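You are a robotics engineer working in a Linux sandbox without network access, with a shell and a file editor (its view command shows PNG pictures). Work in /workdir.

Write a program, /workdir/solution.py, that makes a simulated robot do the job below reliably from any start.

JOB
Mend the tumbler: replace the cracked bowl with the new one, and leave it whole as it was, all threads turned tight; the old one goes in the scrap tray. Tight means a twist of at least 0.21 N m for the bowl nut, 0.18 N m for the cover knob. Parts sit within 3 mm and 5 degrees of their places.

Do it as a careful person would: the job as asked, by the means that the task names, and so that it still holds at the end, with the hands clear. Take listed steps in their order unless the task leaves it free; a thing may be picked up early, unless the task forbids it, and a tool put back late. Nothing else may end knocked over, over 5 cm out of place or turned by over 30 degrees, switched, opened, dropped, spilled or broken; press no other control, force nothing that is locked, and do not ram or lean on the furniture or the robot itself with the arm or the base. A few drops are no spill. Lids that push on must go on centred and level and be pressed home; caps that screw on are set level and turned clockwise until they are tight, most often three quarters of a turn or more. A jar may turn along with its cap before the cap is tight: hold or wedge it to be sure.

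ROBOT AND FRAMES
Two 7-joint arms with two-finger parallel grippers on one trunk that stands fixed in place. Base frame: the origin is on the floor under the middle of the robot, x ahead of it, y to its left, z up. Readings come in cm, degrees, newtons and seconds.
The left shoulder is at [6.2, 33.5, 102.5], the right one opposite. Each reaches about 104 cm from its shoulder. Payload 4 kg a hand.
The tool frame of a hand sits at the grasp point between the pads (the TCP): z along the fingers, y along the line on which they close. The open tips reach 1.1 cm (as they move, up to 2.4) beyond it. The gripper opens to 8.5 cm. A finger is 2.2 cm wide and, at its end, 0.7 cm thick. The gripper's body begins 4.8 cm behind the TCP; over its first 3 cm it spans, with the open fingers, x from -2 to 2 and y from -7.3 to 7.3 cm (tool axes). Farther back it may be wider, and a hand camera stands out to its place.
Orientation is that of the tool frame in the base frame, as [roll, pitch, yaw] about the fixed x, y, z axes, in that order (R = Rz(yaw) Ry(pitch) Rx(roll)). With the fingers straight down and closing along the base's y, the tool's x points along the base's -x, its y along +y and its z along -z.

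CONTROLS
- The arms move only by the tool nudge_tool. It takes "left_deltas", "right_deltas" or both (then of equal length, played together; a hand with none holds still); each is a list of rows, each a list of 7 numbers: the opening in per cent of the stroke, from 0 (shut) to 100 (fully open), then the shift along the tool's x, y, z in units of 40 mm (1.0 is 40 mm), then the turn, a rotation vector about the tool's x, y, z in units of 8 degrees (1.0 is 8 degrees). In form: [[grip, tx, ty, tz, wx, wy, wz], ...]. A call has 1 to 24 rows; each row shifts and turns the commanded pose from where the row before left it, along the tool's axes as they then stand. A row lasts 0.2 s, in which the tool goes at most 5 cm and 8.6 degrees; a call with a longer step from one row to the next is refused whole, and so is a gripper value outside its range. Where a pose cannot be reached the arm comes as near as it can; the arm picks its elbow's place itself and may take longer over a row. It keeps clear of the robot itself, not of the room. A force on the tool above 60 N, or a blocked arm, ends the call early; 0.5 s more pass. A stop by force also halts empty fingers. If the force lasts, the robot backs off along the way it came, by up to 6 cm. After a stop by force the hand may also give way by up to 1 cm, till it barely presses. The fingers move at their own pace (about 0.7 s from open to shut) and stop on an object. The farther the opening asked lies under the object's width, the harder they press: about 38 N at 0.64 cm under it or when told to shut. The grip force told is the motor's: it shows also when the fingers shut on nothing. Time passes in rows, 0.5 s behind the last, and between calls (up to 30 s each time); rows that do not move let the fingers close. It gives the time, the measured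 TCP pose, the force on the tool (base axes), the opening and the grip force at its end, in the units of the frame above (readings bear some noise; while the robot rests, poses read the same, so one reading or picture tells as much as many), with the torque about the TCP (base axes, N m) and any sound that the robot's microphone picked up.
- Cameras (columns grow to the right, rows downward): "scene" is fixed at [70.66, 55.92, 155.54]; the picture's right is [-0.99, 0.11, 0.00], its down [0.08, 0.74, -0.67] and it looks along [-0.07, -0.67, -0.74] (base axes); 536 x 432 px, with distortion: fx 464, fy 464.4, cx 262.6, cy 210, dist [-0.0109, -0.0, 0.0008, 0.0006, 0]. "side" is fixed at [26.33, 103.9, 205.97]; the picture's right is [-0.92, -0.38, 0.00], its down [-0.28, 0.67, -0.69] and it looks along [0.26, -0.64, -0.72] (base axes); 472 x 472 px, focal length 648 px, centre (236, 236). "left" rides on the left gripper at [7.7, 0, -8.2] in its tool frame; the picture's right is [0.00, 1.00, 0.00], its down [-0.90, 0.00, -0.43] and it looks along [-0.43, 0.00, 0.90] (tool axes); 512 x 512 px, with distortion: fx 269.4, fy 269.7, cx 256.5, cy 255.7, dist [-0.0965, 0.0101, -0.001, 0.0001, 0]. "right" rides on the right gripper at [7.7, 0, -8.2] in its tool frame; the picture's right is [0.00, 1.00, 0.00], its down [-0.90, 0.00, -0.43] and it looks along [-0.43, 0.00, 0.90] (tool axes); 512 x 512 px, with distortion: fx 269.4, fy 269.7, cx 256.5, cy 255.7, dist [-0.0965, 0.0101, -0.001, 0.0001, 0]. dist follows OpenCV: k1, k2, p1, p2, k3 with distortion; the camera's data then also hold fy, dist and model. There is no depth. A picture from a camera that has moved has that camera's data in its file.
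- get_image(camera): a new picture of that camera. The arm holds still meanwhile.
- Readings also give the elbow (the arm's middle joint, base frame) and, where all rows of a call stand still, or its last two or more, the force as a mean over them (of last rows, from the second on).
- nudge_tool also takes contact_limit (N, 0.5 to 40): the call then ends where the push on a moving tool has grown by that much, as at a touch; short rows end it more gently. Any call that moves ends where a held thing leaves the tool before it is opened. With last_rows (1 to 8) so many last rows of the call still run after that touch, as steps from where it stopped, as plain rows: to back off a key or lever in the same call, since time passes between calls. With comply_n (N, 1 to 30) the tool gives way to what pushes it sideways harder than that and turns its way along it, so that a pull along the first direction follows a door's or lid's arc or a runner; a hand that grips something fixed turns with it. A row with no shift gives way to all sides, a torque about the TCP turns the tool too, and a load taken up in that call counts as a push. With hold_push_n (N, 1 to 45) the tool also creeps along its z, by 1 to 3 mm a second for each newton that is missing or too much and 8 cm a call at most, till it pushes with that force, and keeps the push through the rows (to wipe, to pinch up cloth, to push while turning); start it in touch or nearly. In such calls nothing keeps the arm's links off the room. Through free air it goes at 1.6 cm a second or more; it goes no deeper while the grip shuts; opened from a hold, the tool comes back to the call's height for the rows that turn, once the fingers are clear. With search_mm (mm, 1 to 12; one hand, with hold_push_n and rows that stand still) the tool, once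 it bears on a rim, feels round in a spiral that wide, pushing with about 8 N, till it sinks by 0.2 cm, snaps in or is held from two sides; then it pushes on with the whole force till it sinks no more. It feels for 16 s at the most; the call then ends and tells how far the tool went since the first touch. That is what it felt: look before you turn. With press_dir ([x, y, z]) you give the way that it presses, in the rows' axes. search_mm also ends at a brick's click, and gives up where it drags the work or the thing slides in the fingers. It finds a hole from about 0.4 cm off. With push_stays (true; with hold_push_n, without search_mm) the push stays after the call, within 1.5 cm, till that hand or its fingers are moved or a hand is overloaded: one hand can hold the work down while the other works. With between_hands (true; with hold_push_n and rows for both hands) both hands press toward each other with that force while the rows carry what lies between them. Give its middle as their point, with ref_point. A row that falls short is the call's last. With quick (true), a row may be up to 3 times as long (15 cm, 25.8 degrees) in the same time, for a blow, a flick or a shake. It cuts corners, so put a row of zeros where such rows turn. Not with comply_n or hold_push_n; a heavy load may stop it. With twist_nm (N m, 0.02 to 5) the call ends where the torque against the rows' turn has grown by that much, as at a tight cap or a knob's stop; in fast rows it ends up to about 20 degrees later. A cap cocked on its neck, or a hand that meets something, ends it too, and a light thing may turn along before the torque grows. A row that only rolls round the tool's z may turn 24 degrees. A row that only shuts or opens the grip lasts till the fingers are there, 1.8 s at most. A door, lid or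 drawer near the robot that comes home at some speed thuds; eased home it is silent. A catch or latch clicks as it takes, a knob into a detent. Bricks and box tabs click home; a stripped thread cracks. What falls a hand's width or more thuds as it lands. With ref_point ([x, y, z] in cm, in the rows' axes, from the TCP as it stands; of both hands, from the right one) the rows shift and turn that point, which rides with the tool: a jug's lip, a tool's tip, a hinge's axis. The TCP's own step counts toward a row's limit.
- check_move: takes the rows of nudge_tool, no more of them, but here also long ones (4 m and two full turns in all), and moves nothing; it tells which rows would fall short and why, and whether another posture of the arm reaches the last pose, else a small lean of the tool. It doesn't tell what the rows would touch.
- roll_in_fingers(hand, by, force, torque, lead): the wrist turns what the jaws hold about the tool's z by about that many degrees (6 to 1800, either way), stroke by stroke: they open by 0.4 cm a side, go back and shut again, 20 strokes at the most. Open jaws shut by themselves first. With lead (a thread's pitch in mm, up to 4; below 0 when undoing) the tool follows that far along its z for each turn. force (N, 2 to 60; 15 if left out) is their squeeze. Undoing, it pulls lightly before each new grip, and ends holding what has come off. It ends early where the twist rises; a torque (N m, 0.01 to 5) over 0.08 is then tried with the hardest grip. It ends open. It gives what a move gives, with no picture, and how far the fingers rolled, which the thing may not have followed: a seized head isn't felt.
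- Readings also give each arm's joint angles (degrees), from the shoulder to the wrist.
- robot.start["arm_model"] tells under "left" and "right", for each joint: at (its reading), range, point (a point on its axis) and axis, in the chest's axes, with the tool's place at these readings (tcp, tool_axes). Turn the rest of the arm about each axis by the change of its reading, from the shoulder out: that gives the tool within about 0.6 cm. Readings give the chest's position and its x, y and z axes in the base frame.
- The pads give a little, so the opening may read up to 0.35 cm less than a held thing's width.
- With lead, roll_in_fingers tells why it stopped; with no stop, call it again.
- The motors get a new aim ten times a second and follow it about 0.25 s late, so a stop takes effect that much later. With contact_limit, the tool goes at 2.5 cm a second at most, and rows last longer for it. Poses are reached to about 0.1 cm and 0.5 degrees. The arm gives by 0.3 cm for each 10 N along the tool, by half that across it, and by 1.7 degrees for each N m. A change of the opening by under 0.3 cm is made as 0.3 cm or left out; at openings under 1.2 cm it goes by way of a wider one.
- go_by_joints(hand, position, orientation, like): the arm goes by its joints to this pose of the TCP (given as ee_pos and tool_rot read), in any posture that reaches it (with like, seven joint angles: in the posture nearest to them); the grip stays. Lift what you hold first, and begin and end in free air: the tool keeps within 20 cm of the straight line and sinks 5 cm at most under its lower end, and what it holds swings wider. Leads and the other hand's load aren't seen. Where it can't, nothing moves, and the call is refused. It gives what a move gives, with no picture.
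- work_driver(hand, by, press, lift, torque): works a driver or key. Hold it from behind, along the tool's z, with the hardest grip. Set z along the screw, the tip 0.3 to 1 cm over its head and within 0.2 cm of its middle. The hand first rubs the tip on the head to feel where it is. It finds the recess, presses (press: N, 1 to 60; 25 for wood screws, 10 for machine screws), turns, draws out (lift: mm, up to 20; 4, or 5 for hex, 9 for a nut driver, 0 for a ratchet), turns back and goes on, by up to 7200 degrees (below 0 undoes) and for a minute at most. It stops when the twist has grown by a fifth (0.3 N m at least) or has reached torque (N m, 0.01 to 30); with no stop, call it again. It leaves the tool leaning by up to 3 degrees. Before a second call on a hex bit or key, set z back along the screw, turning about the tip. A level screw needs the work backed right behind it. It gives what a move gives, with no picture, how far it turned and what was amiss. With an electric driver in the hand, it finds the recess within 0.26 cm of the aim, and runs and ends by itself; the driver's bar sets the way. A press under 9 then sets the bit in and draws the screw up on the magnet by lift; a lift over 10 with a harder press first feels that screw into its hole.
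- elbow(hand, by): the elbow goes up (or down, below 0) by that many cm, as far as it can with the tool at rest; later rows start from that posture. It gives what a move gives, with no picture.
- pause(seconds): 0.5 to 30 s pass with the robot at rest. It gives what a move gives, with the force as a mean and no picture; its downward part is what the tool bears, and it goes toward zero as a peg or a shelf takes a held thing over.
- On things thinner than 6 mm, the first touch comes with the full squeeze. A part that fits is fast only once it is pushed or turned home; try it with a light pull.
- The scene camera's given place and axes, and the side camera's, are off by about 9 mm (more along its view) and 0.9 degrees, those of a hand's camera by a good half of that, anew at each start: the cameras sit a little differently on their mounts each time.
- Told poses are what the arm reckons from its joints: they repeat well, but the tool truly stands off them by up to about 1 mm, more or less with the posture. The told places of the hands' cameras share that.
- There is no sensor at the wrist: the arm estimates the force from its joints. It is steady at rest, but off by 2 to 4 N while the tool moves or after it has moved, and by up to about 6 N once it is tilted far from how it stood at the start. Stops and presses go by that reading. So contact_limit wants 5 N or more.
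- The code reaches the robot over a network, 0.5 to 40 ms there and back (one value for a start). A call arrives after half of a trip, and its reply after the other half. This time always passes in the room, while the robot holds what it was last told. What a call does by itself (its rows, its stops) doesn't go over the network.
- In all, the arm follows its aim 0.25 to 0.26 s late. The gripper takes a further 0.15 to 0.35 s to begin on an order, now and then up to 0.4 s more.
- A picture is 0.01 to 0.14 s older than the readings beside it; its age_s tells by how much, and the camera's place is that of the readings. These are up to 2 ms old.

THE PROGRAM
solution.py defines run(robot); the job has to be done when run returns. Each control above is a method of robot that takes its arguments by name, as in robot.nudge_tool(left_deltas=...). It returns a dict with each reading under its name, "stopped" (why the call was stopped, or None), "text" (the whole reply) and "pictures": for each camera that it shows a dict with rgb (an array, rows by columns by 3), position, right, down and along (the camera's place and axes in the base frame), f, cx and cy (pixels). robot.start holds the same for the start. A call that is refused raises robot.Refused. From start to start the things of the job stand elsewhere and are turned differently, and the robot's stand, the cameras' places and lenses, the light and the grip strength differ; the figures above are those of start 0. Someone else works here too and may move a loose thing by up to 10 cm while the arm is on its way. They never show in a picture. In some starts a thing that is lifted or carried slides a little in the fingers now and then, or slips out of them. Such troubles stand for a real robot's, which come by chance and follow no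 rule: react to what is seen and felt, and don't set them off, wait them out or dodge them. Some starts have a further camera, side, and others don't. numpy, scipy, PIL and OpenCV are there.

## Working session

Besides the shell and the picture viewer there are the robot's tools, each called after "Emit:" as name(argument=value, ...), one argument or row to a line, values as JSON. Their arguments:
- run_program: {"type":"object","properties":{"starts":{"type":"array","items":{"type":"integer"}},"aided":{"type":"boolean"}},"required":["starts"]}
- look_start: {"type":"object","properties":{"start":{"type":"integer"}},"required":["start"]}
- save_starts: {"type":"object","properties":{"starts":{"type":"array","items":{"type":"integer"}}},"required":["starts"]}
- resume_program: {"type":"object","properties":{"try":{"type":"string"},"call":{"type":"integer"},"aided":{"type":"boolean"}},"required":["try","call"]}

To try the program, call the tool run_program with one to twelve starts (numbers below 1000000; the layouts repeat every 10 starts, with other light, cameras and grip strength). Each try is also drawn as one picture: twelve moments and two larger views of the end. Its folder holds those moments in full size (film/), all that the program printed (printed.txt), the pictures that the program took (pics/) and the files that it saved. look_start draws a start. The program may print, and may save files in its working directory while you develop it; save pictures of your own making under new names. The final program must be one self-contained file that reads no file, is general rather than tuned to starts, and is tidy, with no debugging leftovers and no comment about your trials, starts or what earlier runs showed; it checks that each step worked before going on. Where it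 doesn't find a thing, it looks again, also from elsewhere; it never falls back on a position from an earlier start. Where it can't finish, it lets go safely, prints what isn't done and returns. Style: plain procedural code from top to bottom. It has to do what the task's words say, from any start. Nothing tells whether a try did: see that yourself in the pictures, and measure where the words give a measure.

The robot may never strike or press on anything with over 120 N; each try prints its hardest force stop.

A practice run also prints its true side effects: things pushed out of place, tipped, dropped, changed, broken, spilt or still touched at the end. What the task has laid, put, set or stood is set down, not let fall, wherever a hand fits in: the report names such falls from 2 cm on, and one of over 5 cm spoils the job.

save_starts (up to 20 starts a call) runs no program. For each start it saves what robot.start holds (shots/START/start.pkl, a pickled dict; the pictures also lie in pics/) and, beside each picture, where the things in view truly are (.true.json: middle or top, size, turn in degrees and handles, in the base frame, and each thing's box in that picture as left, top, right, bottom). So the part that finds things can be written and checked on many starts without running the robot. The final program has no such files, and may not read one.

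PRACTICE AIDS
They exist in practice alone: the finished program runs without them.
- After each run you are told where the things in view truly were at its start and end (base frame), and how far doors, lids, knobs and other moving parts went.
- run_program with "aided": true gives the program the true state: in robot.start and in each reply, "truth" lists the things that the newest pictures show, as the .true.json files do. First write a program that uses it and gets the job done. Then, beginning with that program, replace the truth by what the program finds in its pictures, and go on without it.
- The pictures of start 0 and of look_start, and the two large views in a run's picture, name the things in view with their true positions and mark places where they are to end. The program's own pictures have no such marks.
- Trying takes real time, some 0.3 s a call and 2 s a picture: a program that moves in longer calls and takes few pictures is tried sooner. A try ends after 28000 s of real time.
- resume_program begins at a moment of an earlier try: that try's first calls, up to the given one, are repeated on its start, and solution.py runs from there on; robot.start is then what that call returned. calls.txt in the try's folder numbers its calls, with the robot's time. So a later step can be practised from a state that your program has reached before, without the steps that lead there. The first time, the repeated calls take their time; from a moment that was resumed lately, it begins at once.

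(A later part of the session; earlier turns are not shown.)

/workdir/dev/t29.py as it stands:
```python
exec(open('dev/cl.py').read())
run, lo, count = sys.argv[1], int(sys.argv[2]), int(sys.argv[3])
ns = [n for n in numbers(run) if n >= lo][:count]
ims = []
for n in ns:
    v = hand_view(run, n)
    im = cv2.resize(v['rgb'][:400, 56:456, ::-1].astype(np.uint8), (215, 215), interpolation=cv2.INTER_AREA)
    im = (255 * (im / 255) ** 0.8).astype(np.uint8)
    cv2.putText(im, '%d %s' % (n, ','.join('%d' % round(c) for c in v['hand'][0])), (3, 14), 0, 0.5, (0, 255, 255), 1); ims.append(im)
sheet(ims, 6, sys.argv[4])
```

```bash
cd /workdir && python3 dev/t29.py 034_start961750 125 42 v/a.png; cat dev/p3_motion.py
```

```text
# ---------------------------------------------------------------- moving the hand

def orientation(angles):
    return Rotation.from_euler('xyz', angles, degrees=True).as_matrix()


def tool_pose():
    return np.array(job.reading['right_ee_pos'], float), orientation(job.reading['right_tool_rot'])


def bearing(point):
    return np.degrees(np.arctan2(point[1] - SHOULDER[1], point[0] - SHOULDER[0]))


def facing(point, tilt=0.0, turn=0.0):
    """Tool axes for work at this point: fingers down, leaning out by tilt, the camera on the far side."""
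    return orientation([180, -tilt, bearing(point) + turn])


def wrist_distance(tcp, tool):
    return np.linalg.norm(tcp - HAND_LENGTH * tool[:, 2] - SHOULDER)


def spare_reach(tcp, tool):
    return ARM_SPAN - wrist_distance(tcp, tool)


def rows_between(start, old, point, tool, pace):
    """Steps (shift and turn, in the tool's axes) along the straight line from one pose to another."""
    turn = Rotation.from_matrix(old.T @ tool).as_rotvec(degrees=True)
    count = max(1, int(np.ceil(max(np.linalg.norm(point - start) / pace, np.linalg.norm(turn) / 8))))
    return [np.r_[(point - start) / count @ old @ Rotation.from_rotvec(turn * i / count, degrees=True).as_matrix(),
                  turn / count] for i in range(count)]


def as_deltas(steps, opening):
    return [[opening, *(step / [4, 4, 4, 8, 8, 8]).tolist()] for step in steps]


def play(steps, **limits):
    """Runs the steps and tells whether they ran to their end. A part that leaves the fingers is a setback."""
    for first in range(0, len(steps), 24):
        rows = steps[first:first + 24]
        job.reading = job.robot.nudge_tool(right_deltas=as_deltas(rows, job.opening), **limits)
        tcp, tool = job.aim
        for row in rows:
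            tcp, tool = tcp + tool @ row[:3], tool @ Rotation.from_rotvec(row[3:], degrees=True).as_matrix()
        job.aim = tool_pose() if job.reading['stopped'] else (tcp, tool)
        if job.held and job.reading['right_width'] < 0.8 * job.held_width:
            job.fallen, job.held = job.held, None
            job.lost_at = at_height(tool_pose()[0], job.table)
            raise Setback(f'the {job.fallen} slipped out of the fingers')
        if job.reading['stopped']:
            return False
    return True


def set_opening(opening):
    if opening != job.opening:
        job.opening = opening
        play([np.zeros(6)])


def move(point, tool, pace=3.0, **limits):
    """Rows count from the pose last commanded, which is kept in job.aim."""
    return play(rows_between(*job.aim, point, tool, pace), **limits)


def is_near(pose, point, tool, within):
    return (np.linalg.norm(pose[0] - point) < within
            and Rotation.from_matrix(pose[1].T @ tool).magnitude() < within / 8)


def go(point, tool, within=0.5):
    """Moves through free air, and corrects till the hand is that near."""
    for _ in range(4):
        if not is_near(job.aim, point, tool, 0.02) and not move(point, tool):
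            raise Setback('the hand met something on its way')
        if is_near(tool_pose(), point, tool, within):
            return
        job.aim = tool_pose()
    if not is_near(tool_pose(), point, tool, within + 0.3):
        raise Setback('the arm fell short of its aim')


def along(point, axis, z):
    """The point at this height on the line through a point along an axis."""
    return point + axis * (z - point[2]) / axis[2]


def feel_to(z, pace=0.25, force=6, axis=UP):
    """Moves the TCP gently up or down to this height. Tells whether it got there without a touch."""
    tcp, tool = job.aim
    return move(along(tcp, axis, z), tool, pace, contact_limit=force) and abs(tool_pose()[0][2] - z) < 0.7


def turn_towards(direction, point):
    """How many degrees this direction lies anticlockwise of the one from the shoulder to the point."""
    return (np.degrees(np.arctan2(direction[1], direction[0])) - bearing(point) + 180) % 360 - 180


def hand_turn():
    """How many degrees the hand stands anticlockwise of its middle position."""
    tcp, tool = job.aim
    return turn_towards(tool[:, 0], tcp)


def roll_to(turn, follow_thread=False, **limits):
    """Rolls the upright hand to this turn, rising or sinking with the thread if asked to."""
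    angle = hand_turn() - turn
    count = max(1, int(np.ceil(abs(angle) / 23.5)))
    sink = follow_thread * THREAD_PITCH * angle / 360
    return play([np.array([0, 0, sink, 0, 0, angle]) / count] * count, **limits)


def cruise_height(over_tumbler):
    """The height of the TCP at which the hand and its load clear the tumbler, or else the things on the bench.

    A part that has slipped may have come to rest on top of them.
    """
    if job.held:
        hang = PARTS[job.held]['headroom'] - (tool_pose()[1] @ job.hold)[2]
    else:
        hang = FINGERTIP + 1.3 + (PARTS[job.fallen]['height'] if job.fallen else 0)
    return job.table + hang + (ROD_TOP if over_tumbler else BOARD_TOP + BOWL['height'] + 0.5)


def by_tumbler(points):
    return apart(points, job.axis) < 17


def travel(point, tool, within=0.5):
    """Takes the hand to this point, or as near above it as is safe, passing over whatever stands between."""
    start, old = job.aim
    safe = cruise_height(by_tumbler(start))
    if start[2] < safe - 0.3 and not by_tumbler(start):
        go(at_height(start, safe), old)
    elif start[2] < safe - 0.3 and not feel_to(safe, pace=0.5, force=12):
        let_down()
        raise Setback('the hand caught on something as it rose')
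    if abs(turn_towards(tool[:, 0], point) - hand_turn()) > 100:
        roll_to(0)
        old = job.aim[1]
    start, high = job.aim[0], cruise_height(True)
    end = at_height(point, max(point[2], cruise_height(by_tumbler(point))))
    shares = np.linspace(0, 1, 50)
    crossing = shares[by_tumbler(start + shares[:, None] * (end - start))]
    turn = Rotation.from_matrix(old.T @ tool).as_rotvec()
    for share in crossing[[0, -1]] if len(crossing) else []:
        via = start + share * (end - start)
        if via[2] < high - 0.3:
            axes = old @ Rotation.from_rotvec(share * turn).as_matrix()
            via[2] = high
            while spare_reach(via, axes) < 0:
                via -= 0.01 * at_height(via - SHOULDER, 0)
            go(via, axes, within=1.0)
    go(end, tool, within)


def cell_of(points):
    cells = np.round((points[..., :2] - BENCH[0, 0]) / CELL).astype(int)
    return tuple(np.clip(cells, 0, np.array(BENCH.shape[:2]) - 1).T)


def gaps(tcp, tool, name):
    """For each ball of the open hand, its gap to the things that stand about, other than this part."""
    balls = tcp + HAND_BALLS[:, :3] @ tool.T
    things = [(job.axis, BASE_RADIUS, BOWL['seat']), (job.axis, 1.6, ROD_TOP), *job.obstacles,
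              *((place, max(size, 1.6), top) for other, place in whereabouts().items() if other != name
                for size, _, top in PARTS[other]['rings'])]
    places, sizes, heights = (np.array(column)[:, None] for column in zip(*things))
    beside, over = apart(balls, places) - sizes, balls[:, 2] - places[..., 2] - heights
    if tcp[2] - FINGERTIP < job.table + BOARD_TOP:
        beside = np.vstack([beside, -job.board[cell_of(balls)]])
        over = np.vstack([over, balls[:, 2] - job.table - BOARD_TOP])
    return np.hypot(np.maximum(beside, 0), np.maximum(over, 0)).min(0) - HAND_BALLS[:, 3]


def grasp_point(name, place, tool, axis=UP):
    """Where the TCP stands when the pads are on the part and their corners clear of what it lies on."""
    return place + max(PARTS[name]['grip'], 0.2 + np.abs(axis @ tool) @ [1.1, 0, 0.9]) * axis - 1.4 * tool[:, 2]


def grip_on(name, pose, tilt, turn=0.0):
    """How the hand takes the part at this tilt and turn: it goes in a straight line from start to tcp."""
    frame = axes_of(pose) if lean_of(pose) < 80 else np.eye(3)
    tool = frame @ facing(pose, tilt, turn)
    tcp = grasp_point(name, pose[:3], tool, frame[:, 2])
    way = -tool[:, 2] if is_small(name) and not bowl_round(pose) else frame[:, 2]
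    start = along(tcp, way, tcp[2] + 4 if is_small(name) else max(tcp[2], cruise_height(by_tumbler(tcp))))
    return SimpleNamespace(place=pose[:3], tilt=tilt, turn=turn, tool=tool, tcp=tcp, way=way, start=start,
                           room=np.minimum(gaps(tcp, tool, name), gaps(start, tool, name)))


def best_grip(name, pose, turns=range(-135, 136, 15)):
    """The grip with which the hand best gets at the part; an unusual one only where that is needed."""
    if is_small(name) and bowl_round(pose):
        turn = turn_towards(pose[:3] - whereabouts()[bowl_round(pose)], pose)
        return grip_on(name, pose, BOWL_TILT, np.clip(turn, -160, 160))
    usual = PARTS[name]['tilt'] if lean_of(pose) < 80 else TIP_FROM

    def merit(grip):
        reach = spare_reach(at_height(grip.start, max(grip.start[2], cruise_height(by_tumbler(grip.start)))), grip.tool)
        return (3 * min(reach, 0) + np.minimum(grip.room - 0.1, 0).sum() + 0.15 * min(grip.room.min(), 1)
                - 0.03 * abs(grip.tilt - usual) - 0.0005 * abs(grip.turn))

    return max((grip_on(name, pose, PARTS[name]['tilt'] + more, turn)
                for more in (-24, -12, 0, 12, 24, 36) for turn in turns), key=merit)


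def in_the_way(name, pose):
    """The large loose part, if there is one, that leaves the hand no room to take this small one."""
    near = {apart(place, pose): other for other, place in job.places.items() if not is_small(other)}
    if is_small(name) and near and 7 < min(near) < 16 and (job.obstacles or best_grip(name, pose).room.min() < -0.1):
        return near[min(near)]
    return None


def come_near(grip):
    """Takes the hand to the start of this grip."""
    travel(grip.start, grip.tool)
    if job.aim[0][2] > grip.start[2] + 0.1:
        feel_to(grip.start[2], pace=0.5)


def other_side():
    """The turn of the hand for looking: it changes with each new attempt at a step."""
    return (0, 40, -40, 80, -80)[job.attempt % 5]


def look_down(point, tilt=0, height=0.0):
    """A view with the camera right above this point, from as low as is safe or from this height."""
    for lean in range(tilt, 46, 5):
        tool = facing(point, lean, other_side())
        tcp = point - tool @ job.mount[:3]
        tcp[2] = max(height, cruise_height(by_tumbler(tcp) or by_tumbler(point)))
        if spare_reach(tcp, tool) > 0:
            break
    travel(tcp, tool)
    return look()


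# ---------------------------------------------------------------- looking round

def swing_to(point, tilt, joints):
    """Goes by the joints, which also puts the arm back in a good posture."""
    job.reading = job.robot.go_by_joints(hand='right', position=point.tolist(), orientation=[180, -tilt, 0],
                                         like=joints)
    job.aim = tool_pose()


def withdraw():
    """Takes the empty hand up and back to where it rests; by the joints, if the arm is cramped."""
    set_opening(OPEN)
    try:
        travel(REST[0], orientation([180, -REST[1], 0]))
    except Setback:
        if tool_pose()[0][2] < cruise_height(by_tumbler(tool_pose()[0])) - 1:
            raise
        swing_to(*REST)


def survey():
    """A view of the whole bench. The hand must be high and clear."""
    swing_to(SURVEY[0] + [0, other_side() / 10, 0], *SURVEY[1:])
    view = look()
    swing_to(*REST)
    return view


def bench_levels():
    return job.table, job.table + BOARD_TOP


def map_bench():
    """Notes where the new bowl, the tray and the board are, and how far each point is from things and the edge."""
    withdraw()
    view = survey()
    if job.board is None or 'new bowl' in job.places:
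        seen = sight(view, 'new bowl', job.places.get('new bowl', job.axis), *bench_levels())
        if seen is not None:
            job.places['new bowl'] = at_height(seen, job.table + BOARD_TOP)
    job.tray = find_tray(view)
    colours = colour_map(view, job.table + BOARD_TOP)
    if job.board is None:
        job.board = find_board(colours)
    behind_bowl = distance_inside(~colours['blue']) < 0.8
    bare = colours['green'] | behind_bowl | (np.abs(job.board) < 1.8)
    if 'cover' in job.places:
        bare |= apart(BENCH, job.places['cover']) < radius('cover') + 1
    job.room = distance_inside(cv2.medianBlur(bare.astype(np.uint8), 5))
    outer = cv2.convexHull(cv2.findNonZero((job.room >= min(job.room.max(), 2)).astype(np.uint8)))
    job.inland = 2 + distance_inside(cv2.fillConvexPoly(np.zeros(bare.shape, np.uint8), outer, 1))


def hazard(name, place):
    """How easily a small part that slips on its way here would leave the bench: by its edge, or off the cover."""
    way = np.linspace(place, job.axis, 30)
    over_cover = name != 'knob' and 'cover' in job.places and apart(way, job.places['cover']).min() < radius('cover')
    return is_small(name) * (0.012 * max(14 - job.inland[cell_of(place)], 0) ** 2 + 0.8 * over_cover)


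def free_spot(name, taken=(), tilts=None):
    """The best place on the bench to lay this part, away from the taken places (each with its radius).

    The hand has room there at each of these tilts.
    """
    size = radius(name)
    tilts = tilts or sorted({PARTS[name]['tilt'], job.tilt if job.held else PARTS[name]['tilt']})
    taken = [*taken, *(obstacle[:2] for obstacle in job.obstacles),
             *((place, radius(other)) for other, place in job.places.items() if other != name)]
    level = np.maximum(job.board - min(size, 3.0) - 1, -job.board - size - 0.5)
    best, spot = -np.inf, None
    for cell in map(tuple, 5 * np.argwhere(np.minimum(job.room - size, level)[::5, ::5] > 0)):
        place = at_height(BENCH[cell], job.table + BOARD_TOP * (job.board[cell] > 0))
        tools = [facing(place, tilt) for tilt in tilts]
        tcp = grasp_point(name, place, tools[0])
        reach = spare_reach(tcp + 10 * UP, tools[0])
        if reach < 0 or wrist_distance(tcp + 10 * UP, tools[-1]) < ARM_FOLDED:
            continue
        margin = min(job.room[cell] - size, level[cell], apart(place, job.axis) - 17,
                     job.room[cell_of(tcp + tools[0] @ job.mount[:3])] - 2,
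                     *(gaps(grasp_point(name, place, tool), tool, name).min() for tool in tools),
                     *(apart(place, other) - max(size, 4) - other_size for other, other_size in taken))
        merit = (min(margin, 1.5) + 0.3 * min(margin, 3) + 0.08 * min(reach, 11) + 0.15 * min(job.room[cell], 9)
                 + 0.5 * (job.board[cell] > 0) - 0.015 * apart(place, job.axis) - hazard(name, place))
        if margin > 0 and merit > best:
            best, spot = merit, place
    if spot is None:
        raise Setback(f'there is no room to lay the {name} down')
    return spot


def choose_spot(name):
    """Where this part goes when it comes off. While a part is missing, the old bowl may hold it and stays near."""
    if name == 'old bowl' and {'nut', 'washer'} <= whereabouts().keys():
        if job.tray is None:
            raise Setback('the scrap tray is not to be seen')
        return job.tray
    if name == 'knob' and 'cover' in job.stack and 'old bowl' in job.stack:
        return free_spot(name, [(free_spot('cover'), radius('cover') + 1)])
    return free_spot(name)


def examine(name, place):
    """The pose of the part if it lies about here, from close views; the hand is then ready to take it."""
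    for _ in range(3):
        above = look_down(place, PARTS[name]['tilt'])
        seen = sight(above, name, place, job.table, job.table + ROD_TOP)
        if seen is None:
            return None
        place = seen[:3] if seen[2] > job.table + 2 else at_height(seen, np.clip(seen[2], *bench_levels()))
        if apart(seen, above['at']) < 1.5:
            break
    else:
        return None
    rough = np.r_[place, seen[3:]]
    if lean_of(seen) > 80 or in_the_way(name, rough):
        return rough
    upside_down = name == 'knob' and shows_hole(above, seen)
    if not (is_small(name) and bowl_round(seen)):
        come_near(best_grip(name, rough))
        aslant = look()
        seen = triangulate(above, aslant, name, seen)
        if seen is None:
            return None
        if name == 'nut' and min(abs(seen[2] - level) for level in bench_levels()) > 0.15:
            upside_down = shows_hub([above, aslant], seen)
    return np.r_[seen[:3] + 0.25 * UP, np.pi, 0, 0] if upside_down else seen


def locate(name):
    """The pose of a part that is off the rod. Looks where it was last known to be, and then all over the bench."""
    set_opening(OPEN)
    last = job.places.get(name, job.lost_at)
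    pose = examine(name, last)
    stands = [np.array([x, y, job.table]) for x in (60, 74) for y in (-62, -40, -18, 6)]
    for stand in [last, *sorted(stands, key=lambda point: apart(point, last))]:
        if pose is None:
            view = look_down(stand - [7, 0, 0], tilt=25, height=job.table + 26)
            seen = sight(view, name, last, job.table, job.table + ROD_TOP)
            pose = None if seen is None else examine(name, seen[:3])
    if pose is None:
        raise Setback(f'the {name} is nowhere to be seen')
    if name in job.places:
        job.places[name] = pose[:3]
    return pose


def find_rod():
    """Looks down on the tumbler and notes where it stands. Gives the view, and its top large part if that shows."""
    set_opening(OPEN)
    marker = [part for part in job.stack if not is_small(part)][-1]
    level = job.table + PARTS[marker]['seat']
    for _ in range(3):
        above = look_down(job.axis)
        seen = sight(above, marker, at_height(job.axis, level), level, level)
        if seen is None or abs(seen[2] - level) > 1:
            return above, None
        if 'bowl' in marker:
            seen = fit([above], 'rim of a bowl', [upright(seen[:3])], AT_ANY_HEIGHT, reaches=(5, 3, 1.5))
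        shift = apart(seen, job.axis)
        if marker == 'base' or shift > 0.25:
            job.axis = at_height(seen, job.table)
        if shift < 1:
            break
    return above, marker


def on_rod(name):
    """The pose of the part if it is on the rod, else None. A large part would hide the one below it."""
    above, showing = find_rod()
    seat = job.table + PARTS[name]['seat']
    seen = match(above, name, upright(at_height(job.axis, seat)), 0.5, AT_ANY_HEIGHT)
    if seen is None or not (is_small(name) or showing in (name, None)):
        return None
    travel(job.axis, facing(job.axis, PARTS[name]['tilt'] if job.fallen else 0, other_side()))
    pose = triangulate(above, look(), name, seen)
    return pose if pose is not None and pose[2] > seat - 0.4 and lean_of(pose) < 4.5 else None


# ---------------------------------------------------------------- taking, carrying and laying down

def shut_on(name, opening=SHUT):
    set_opening(opening)
    if not (2.6 if opening else 0.5) < job.reading['right_width'] < 3.4:
        set_opening(OPEN)
        raise Setback(f'the fingers did not close on the {name}')


def reach_round(name, grip):
    """Brings the open fingers down round the part. Where they meet something, they keep away from it next time."""
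    if apart(job.aim[0], grip.start) > 2 or Rotation.from_matrix(grip.tool.T @ job.aim[1]).magnitude() > 0.3:
        come_near(grip)
    set_opening(AJAR if is_small(name) and bowl_round(grip.place) else OPEN)
    go(along(grip.tcp, grip.way, job.aim[0][2]), grip.tool, within=EXACTLY)
    feel_to(grip.tcp[2], pace=0.45, force=7, axis=grip.way)
    if tool_pose()[0][2] > grip.tcp[2] + 0.4:
        job.obstacles += [(tool_pose()[0] + grip.tool @ [0, side, FINGERTIP], 0.3, 0) for side in (-2.7, 2.7)]
        raise Setback(f'the fingers met something above the {name}')
    job.tilt = grip.tilt


def take_hold(name, place):
    """Notes that the fingers now hold the part, which has this place."""
    tcp, tool = tool_pose()
    job.held, job.hold = name, (place - tcp) @ tool * [1, 0, 1]
    job.held_width, job.fallen, job.obstacles = job.reading['right_width'], None, []
    job.places.pop(name, None)
    job.stack = [part for part in job.stack if part != name]


def take(name, grip, opening=SHUT):
    """Takes a loose part into the hand; a small one comes out by the way that the hand went in."""
    reach_round(name, grip)
    shut_on(name, opening)
    take_hold(name, grip.place)
    if is_small(name) and grip.way[2] < 0.99:
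        feel_to(grip.start[2], pace=0.5, force=12, axis=grip.way)


def held_place():
    tcp, tool = tool_pose()
    return tcp + tool @ job.hold


def seen_hold():
    """The place of the held part in the tool's axes, as the camera sees it; far off if it does not."""
    tcp, tool = tool_pose()
    leeway = AT_KNOWN_HEIGHT if is_small(job.held) else AT_ANY_LEAN
    pose = match(look(), job.held, upright(held_place()), 0.5, leeway)
    return np.full(3, 99.0) if pose is None else (pose[:3] - tcp) @ tool


def carry_to(point, within=0.5):
    """Carries the held part to above this point, keeping it upright."""
    tool = facing(point, job.tilt)
    travel(point - tool @ job.hold, tool, within)


def lower_onto(level, beyond=0.7):
    """Lowers the held part till it bears on something. Gives how far above the expected level that is."""
    above = np.inf
    while True:
        before = above
        feel_to(tool_pose()[0][2] + level - beyond - held_place()[2])
        above = held_place()[2] - level
        if above < 0.45 or before - above < 0.3:
            return above


def let_go():
    job.held = None
    set_opening(OPEN)


def let_down():
    """Lowers what the hand holds onto whatever is under it, and lets go."""
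    job.aim = tool_pose()
    if job.held:
        lower_onto(job.table)
        job.fallen, job.lost_at = job.held, held_place()
    let_go()


def lay_down():
    """Sets the held part down at its spot on the bench."""
    name = job.held
    carry_to(job.spot)
    if name == 'old bowl':
        tray = find_tray(look('left'))
        if tray is not None and apart(tray, job.spot) > 3.5:
            job.spot = job.tray = tray
            carry_to(job.spot)
    feel_to(tool_pose()[0][2] + job.spot[2] + 1.5 - held_place()[2], pace=0.5)
    if lower_onto(job.spot[2], beyond=BOARD_TOP + 0.7) > 1.5:
        raise Setback(f'something lies where the {name} was to go')
    job.places[name] = at_height(job.spot, np.clip(held_place()[2], job.table, job.table + BOARD_TOP))
    let_go()
```

View /workdir/v/a.png

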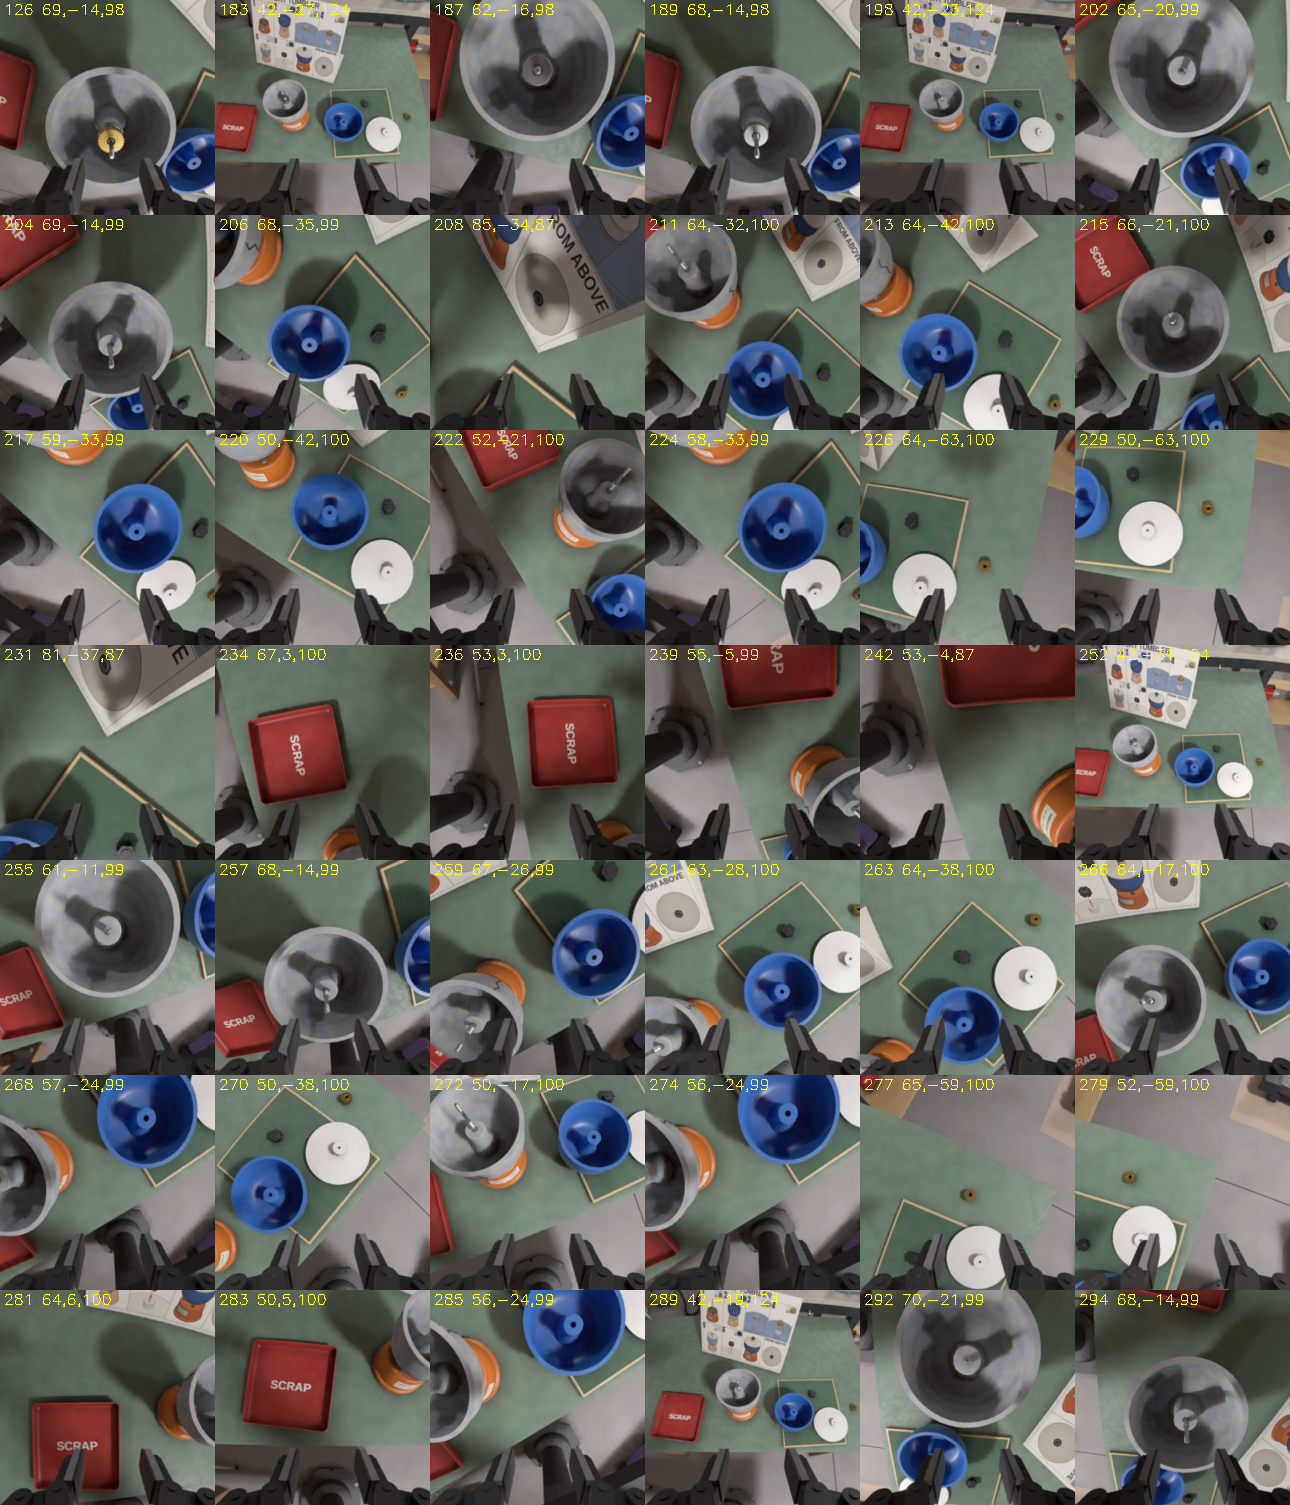

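View /workdir/runs/034_start961750/film.png

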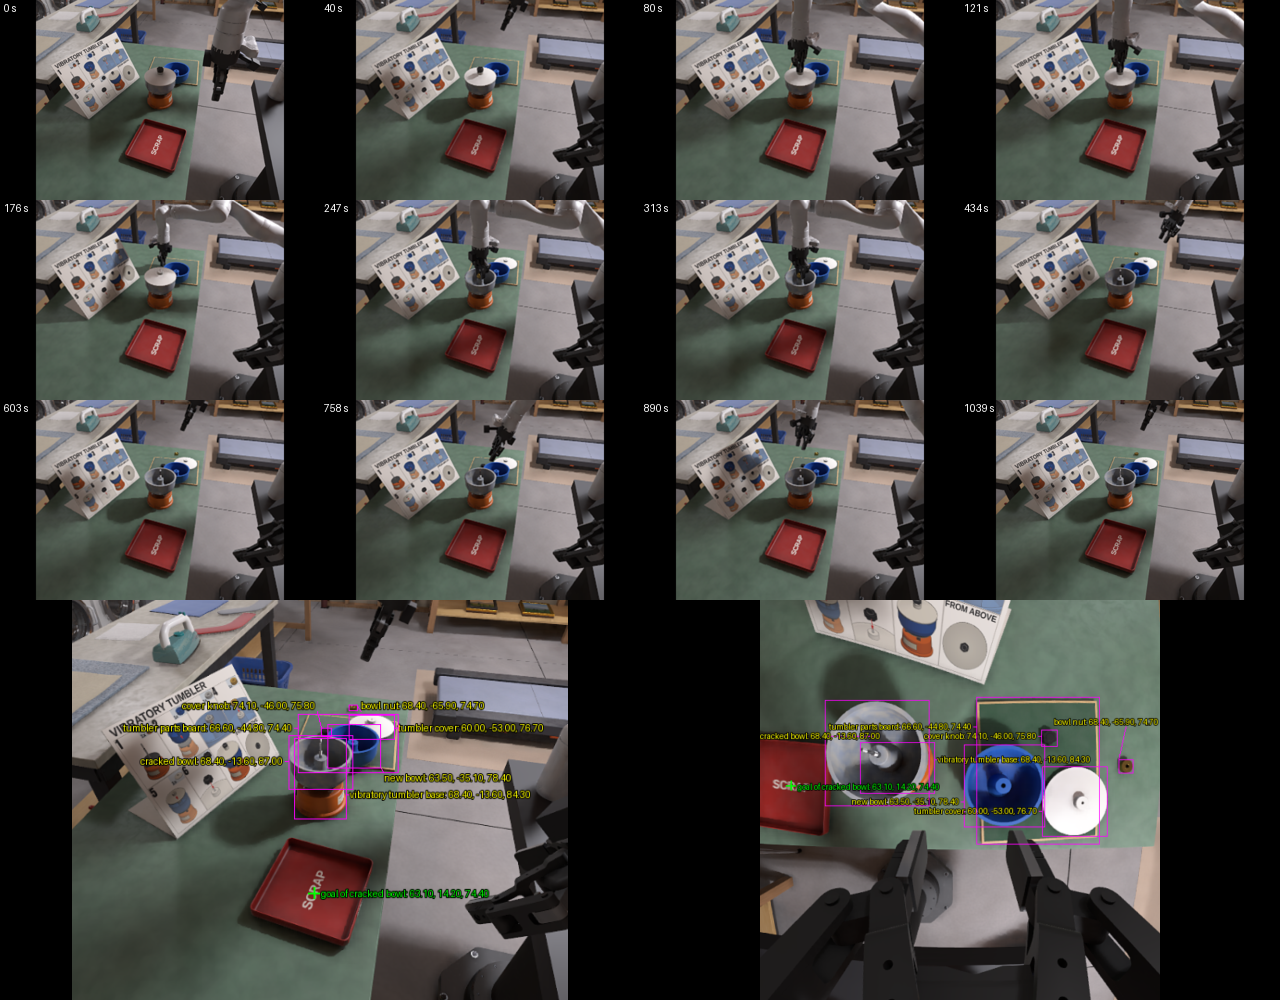

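```bash
cd /workdir && cat dev/cl.py; ls runs/034_start961750/pics | grep png | sed -n 20,80p | tr '\n' ' '; sed -n 135,152p runs/034_start961750/calls.txt; head -5 runs/034_start961750/calls.txt
```

```text
"""Views of a clean run, with the calibration redone offline."""
exec(open('dev/off.py').read())
import glob, json, os
def pic(run, n, cam='right'):
    f = 'runs/%s/pics/%03d_%s' % (run, n, cam)
    j = json.load(open(f + '.json')); j['rgb'] = cv2.imread(f + '.png')[..., ::-1]
    return j
def numbers(run, cam='right'):
    return [int(os.path.basename(f)[:3]) for f in sorted(glob.glob('runs/%s/pics/*_%s.json' % (run, cam)))][1:]
TOLD = np.r_[7.66, -0.047, -8.24, -0.35, -0.35, 1.542]
def hand_view(run, n, mount=TOLD, width=4.66):
    v = view_of(pic(run, n))
    tool = v['axes'] @ Rotation.from_rotvec(TOLD[3:]).as_matrix().T
    return mounted(dict(v, hand=(v['at'] - tool @ TOLD[:3], tool, width)), mount)
def setup(run, axis):
    job.mount = TOLD; job.stack = ['base']; job.places = {}
    views = [hand_view(run, n) for n in numbers(run)[:7]]
    job.mount, place = calibrate(views, np.r_[axis, 74 + 15.9])
    job.table = place[2] - 15.9; job.axis = at_height(place, job.table)
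    job.board = find_board(colour_map(hand_view(run, numbers(run)[7], job.mount), job.table + BOARD_TOP))
126_right.png 183_right.png 187_right.png 189_right.png 198_right.png 202_right.png 204_right.png 206_right.png 208_right.png 211_right.png 213_right.png 215_right.png 217_right.png 220_right.png 222_right.png 224_right.png 226_right.png 229_right.png 231_right.png 234_right.png 236_right.png 239_right.png 242_right.png 252_right.png 255_right.png 257_right.png 259_right.png 261_right.png 263_right.png 266_right.png 268_right.png 270_right.png 272_right.png 274_right.png 277_right.png 279_right.png 281_right.png 283_right.png 285_right.png 289_right.png 292_right.png 294_right.png 296_right.png 298_right.png 300_right.png 302_right.png 305_right.png 307_right.png 309_right.png 316_right.png 320_right.png 322_right.png 324_right.png 326_right.png 328_right.png 330_right.png 332_right.png 334_right.png 343_right.png 346_right.png 348_right.png 135 335.9 s nudge_tool
136 336.8 s nudge_tool
137 339.3 s nudge_tool
138 342.2 s nudge_tool
139 343.9 s nudge_tool
140 347.1 s nudge_tool
141 351.0 s nudge_tool
142 353.3 s nudge_tool
143 354.4 s nudge_tool
144 355.7 s nudge_tool
145 359.4 s nudge_tool
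146 362.1 s go_by_joints
147 362.1 s get_image
148 364.4 s go_by_joints
149 368.0 s nudge_tool
150 368.0 s get_image
151 369.4 s nudge_tool
152 369.4 s get_image
1 5.0 s nudge_tool
2 6.3 s nudge_tool
3 14.0 s go_by_joints
4 14.0 s get_image
5 16.4 s go_by_joints
```

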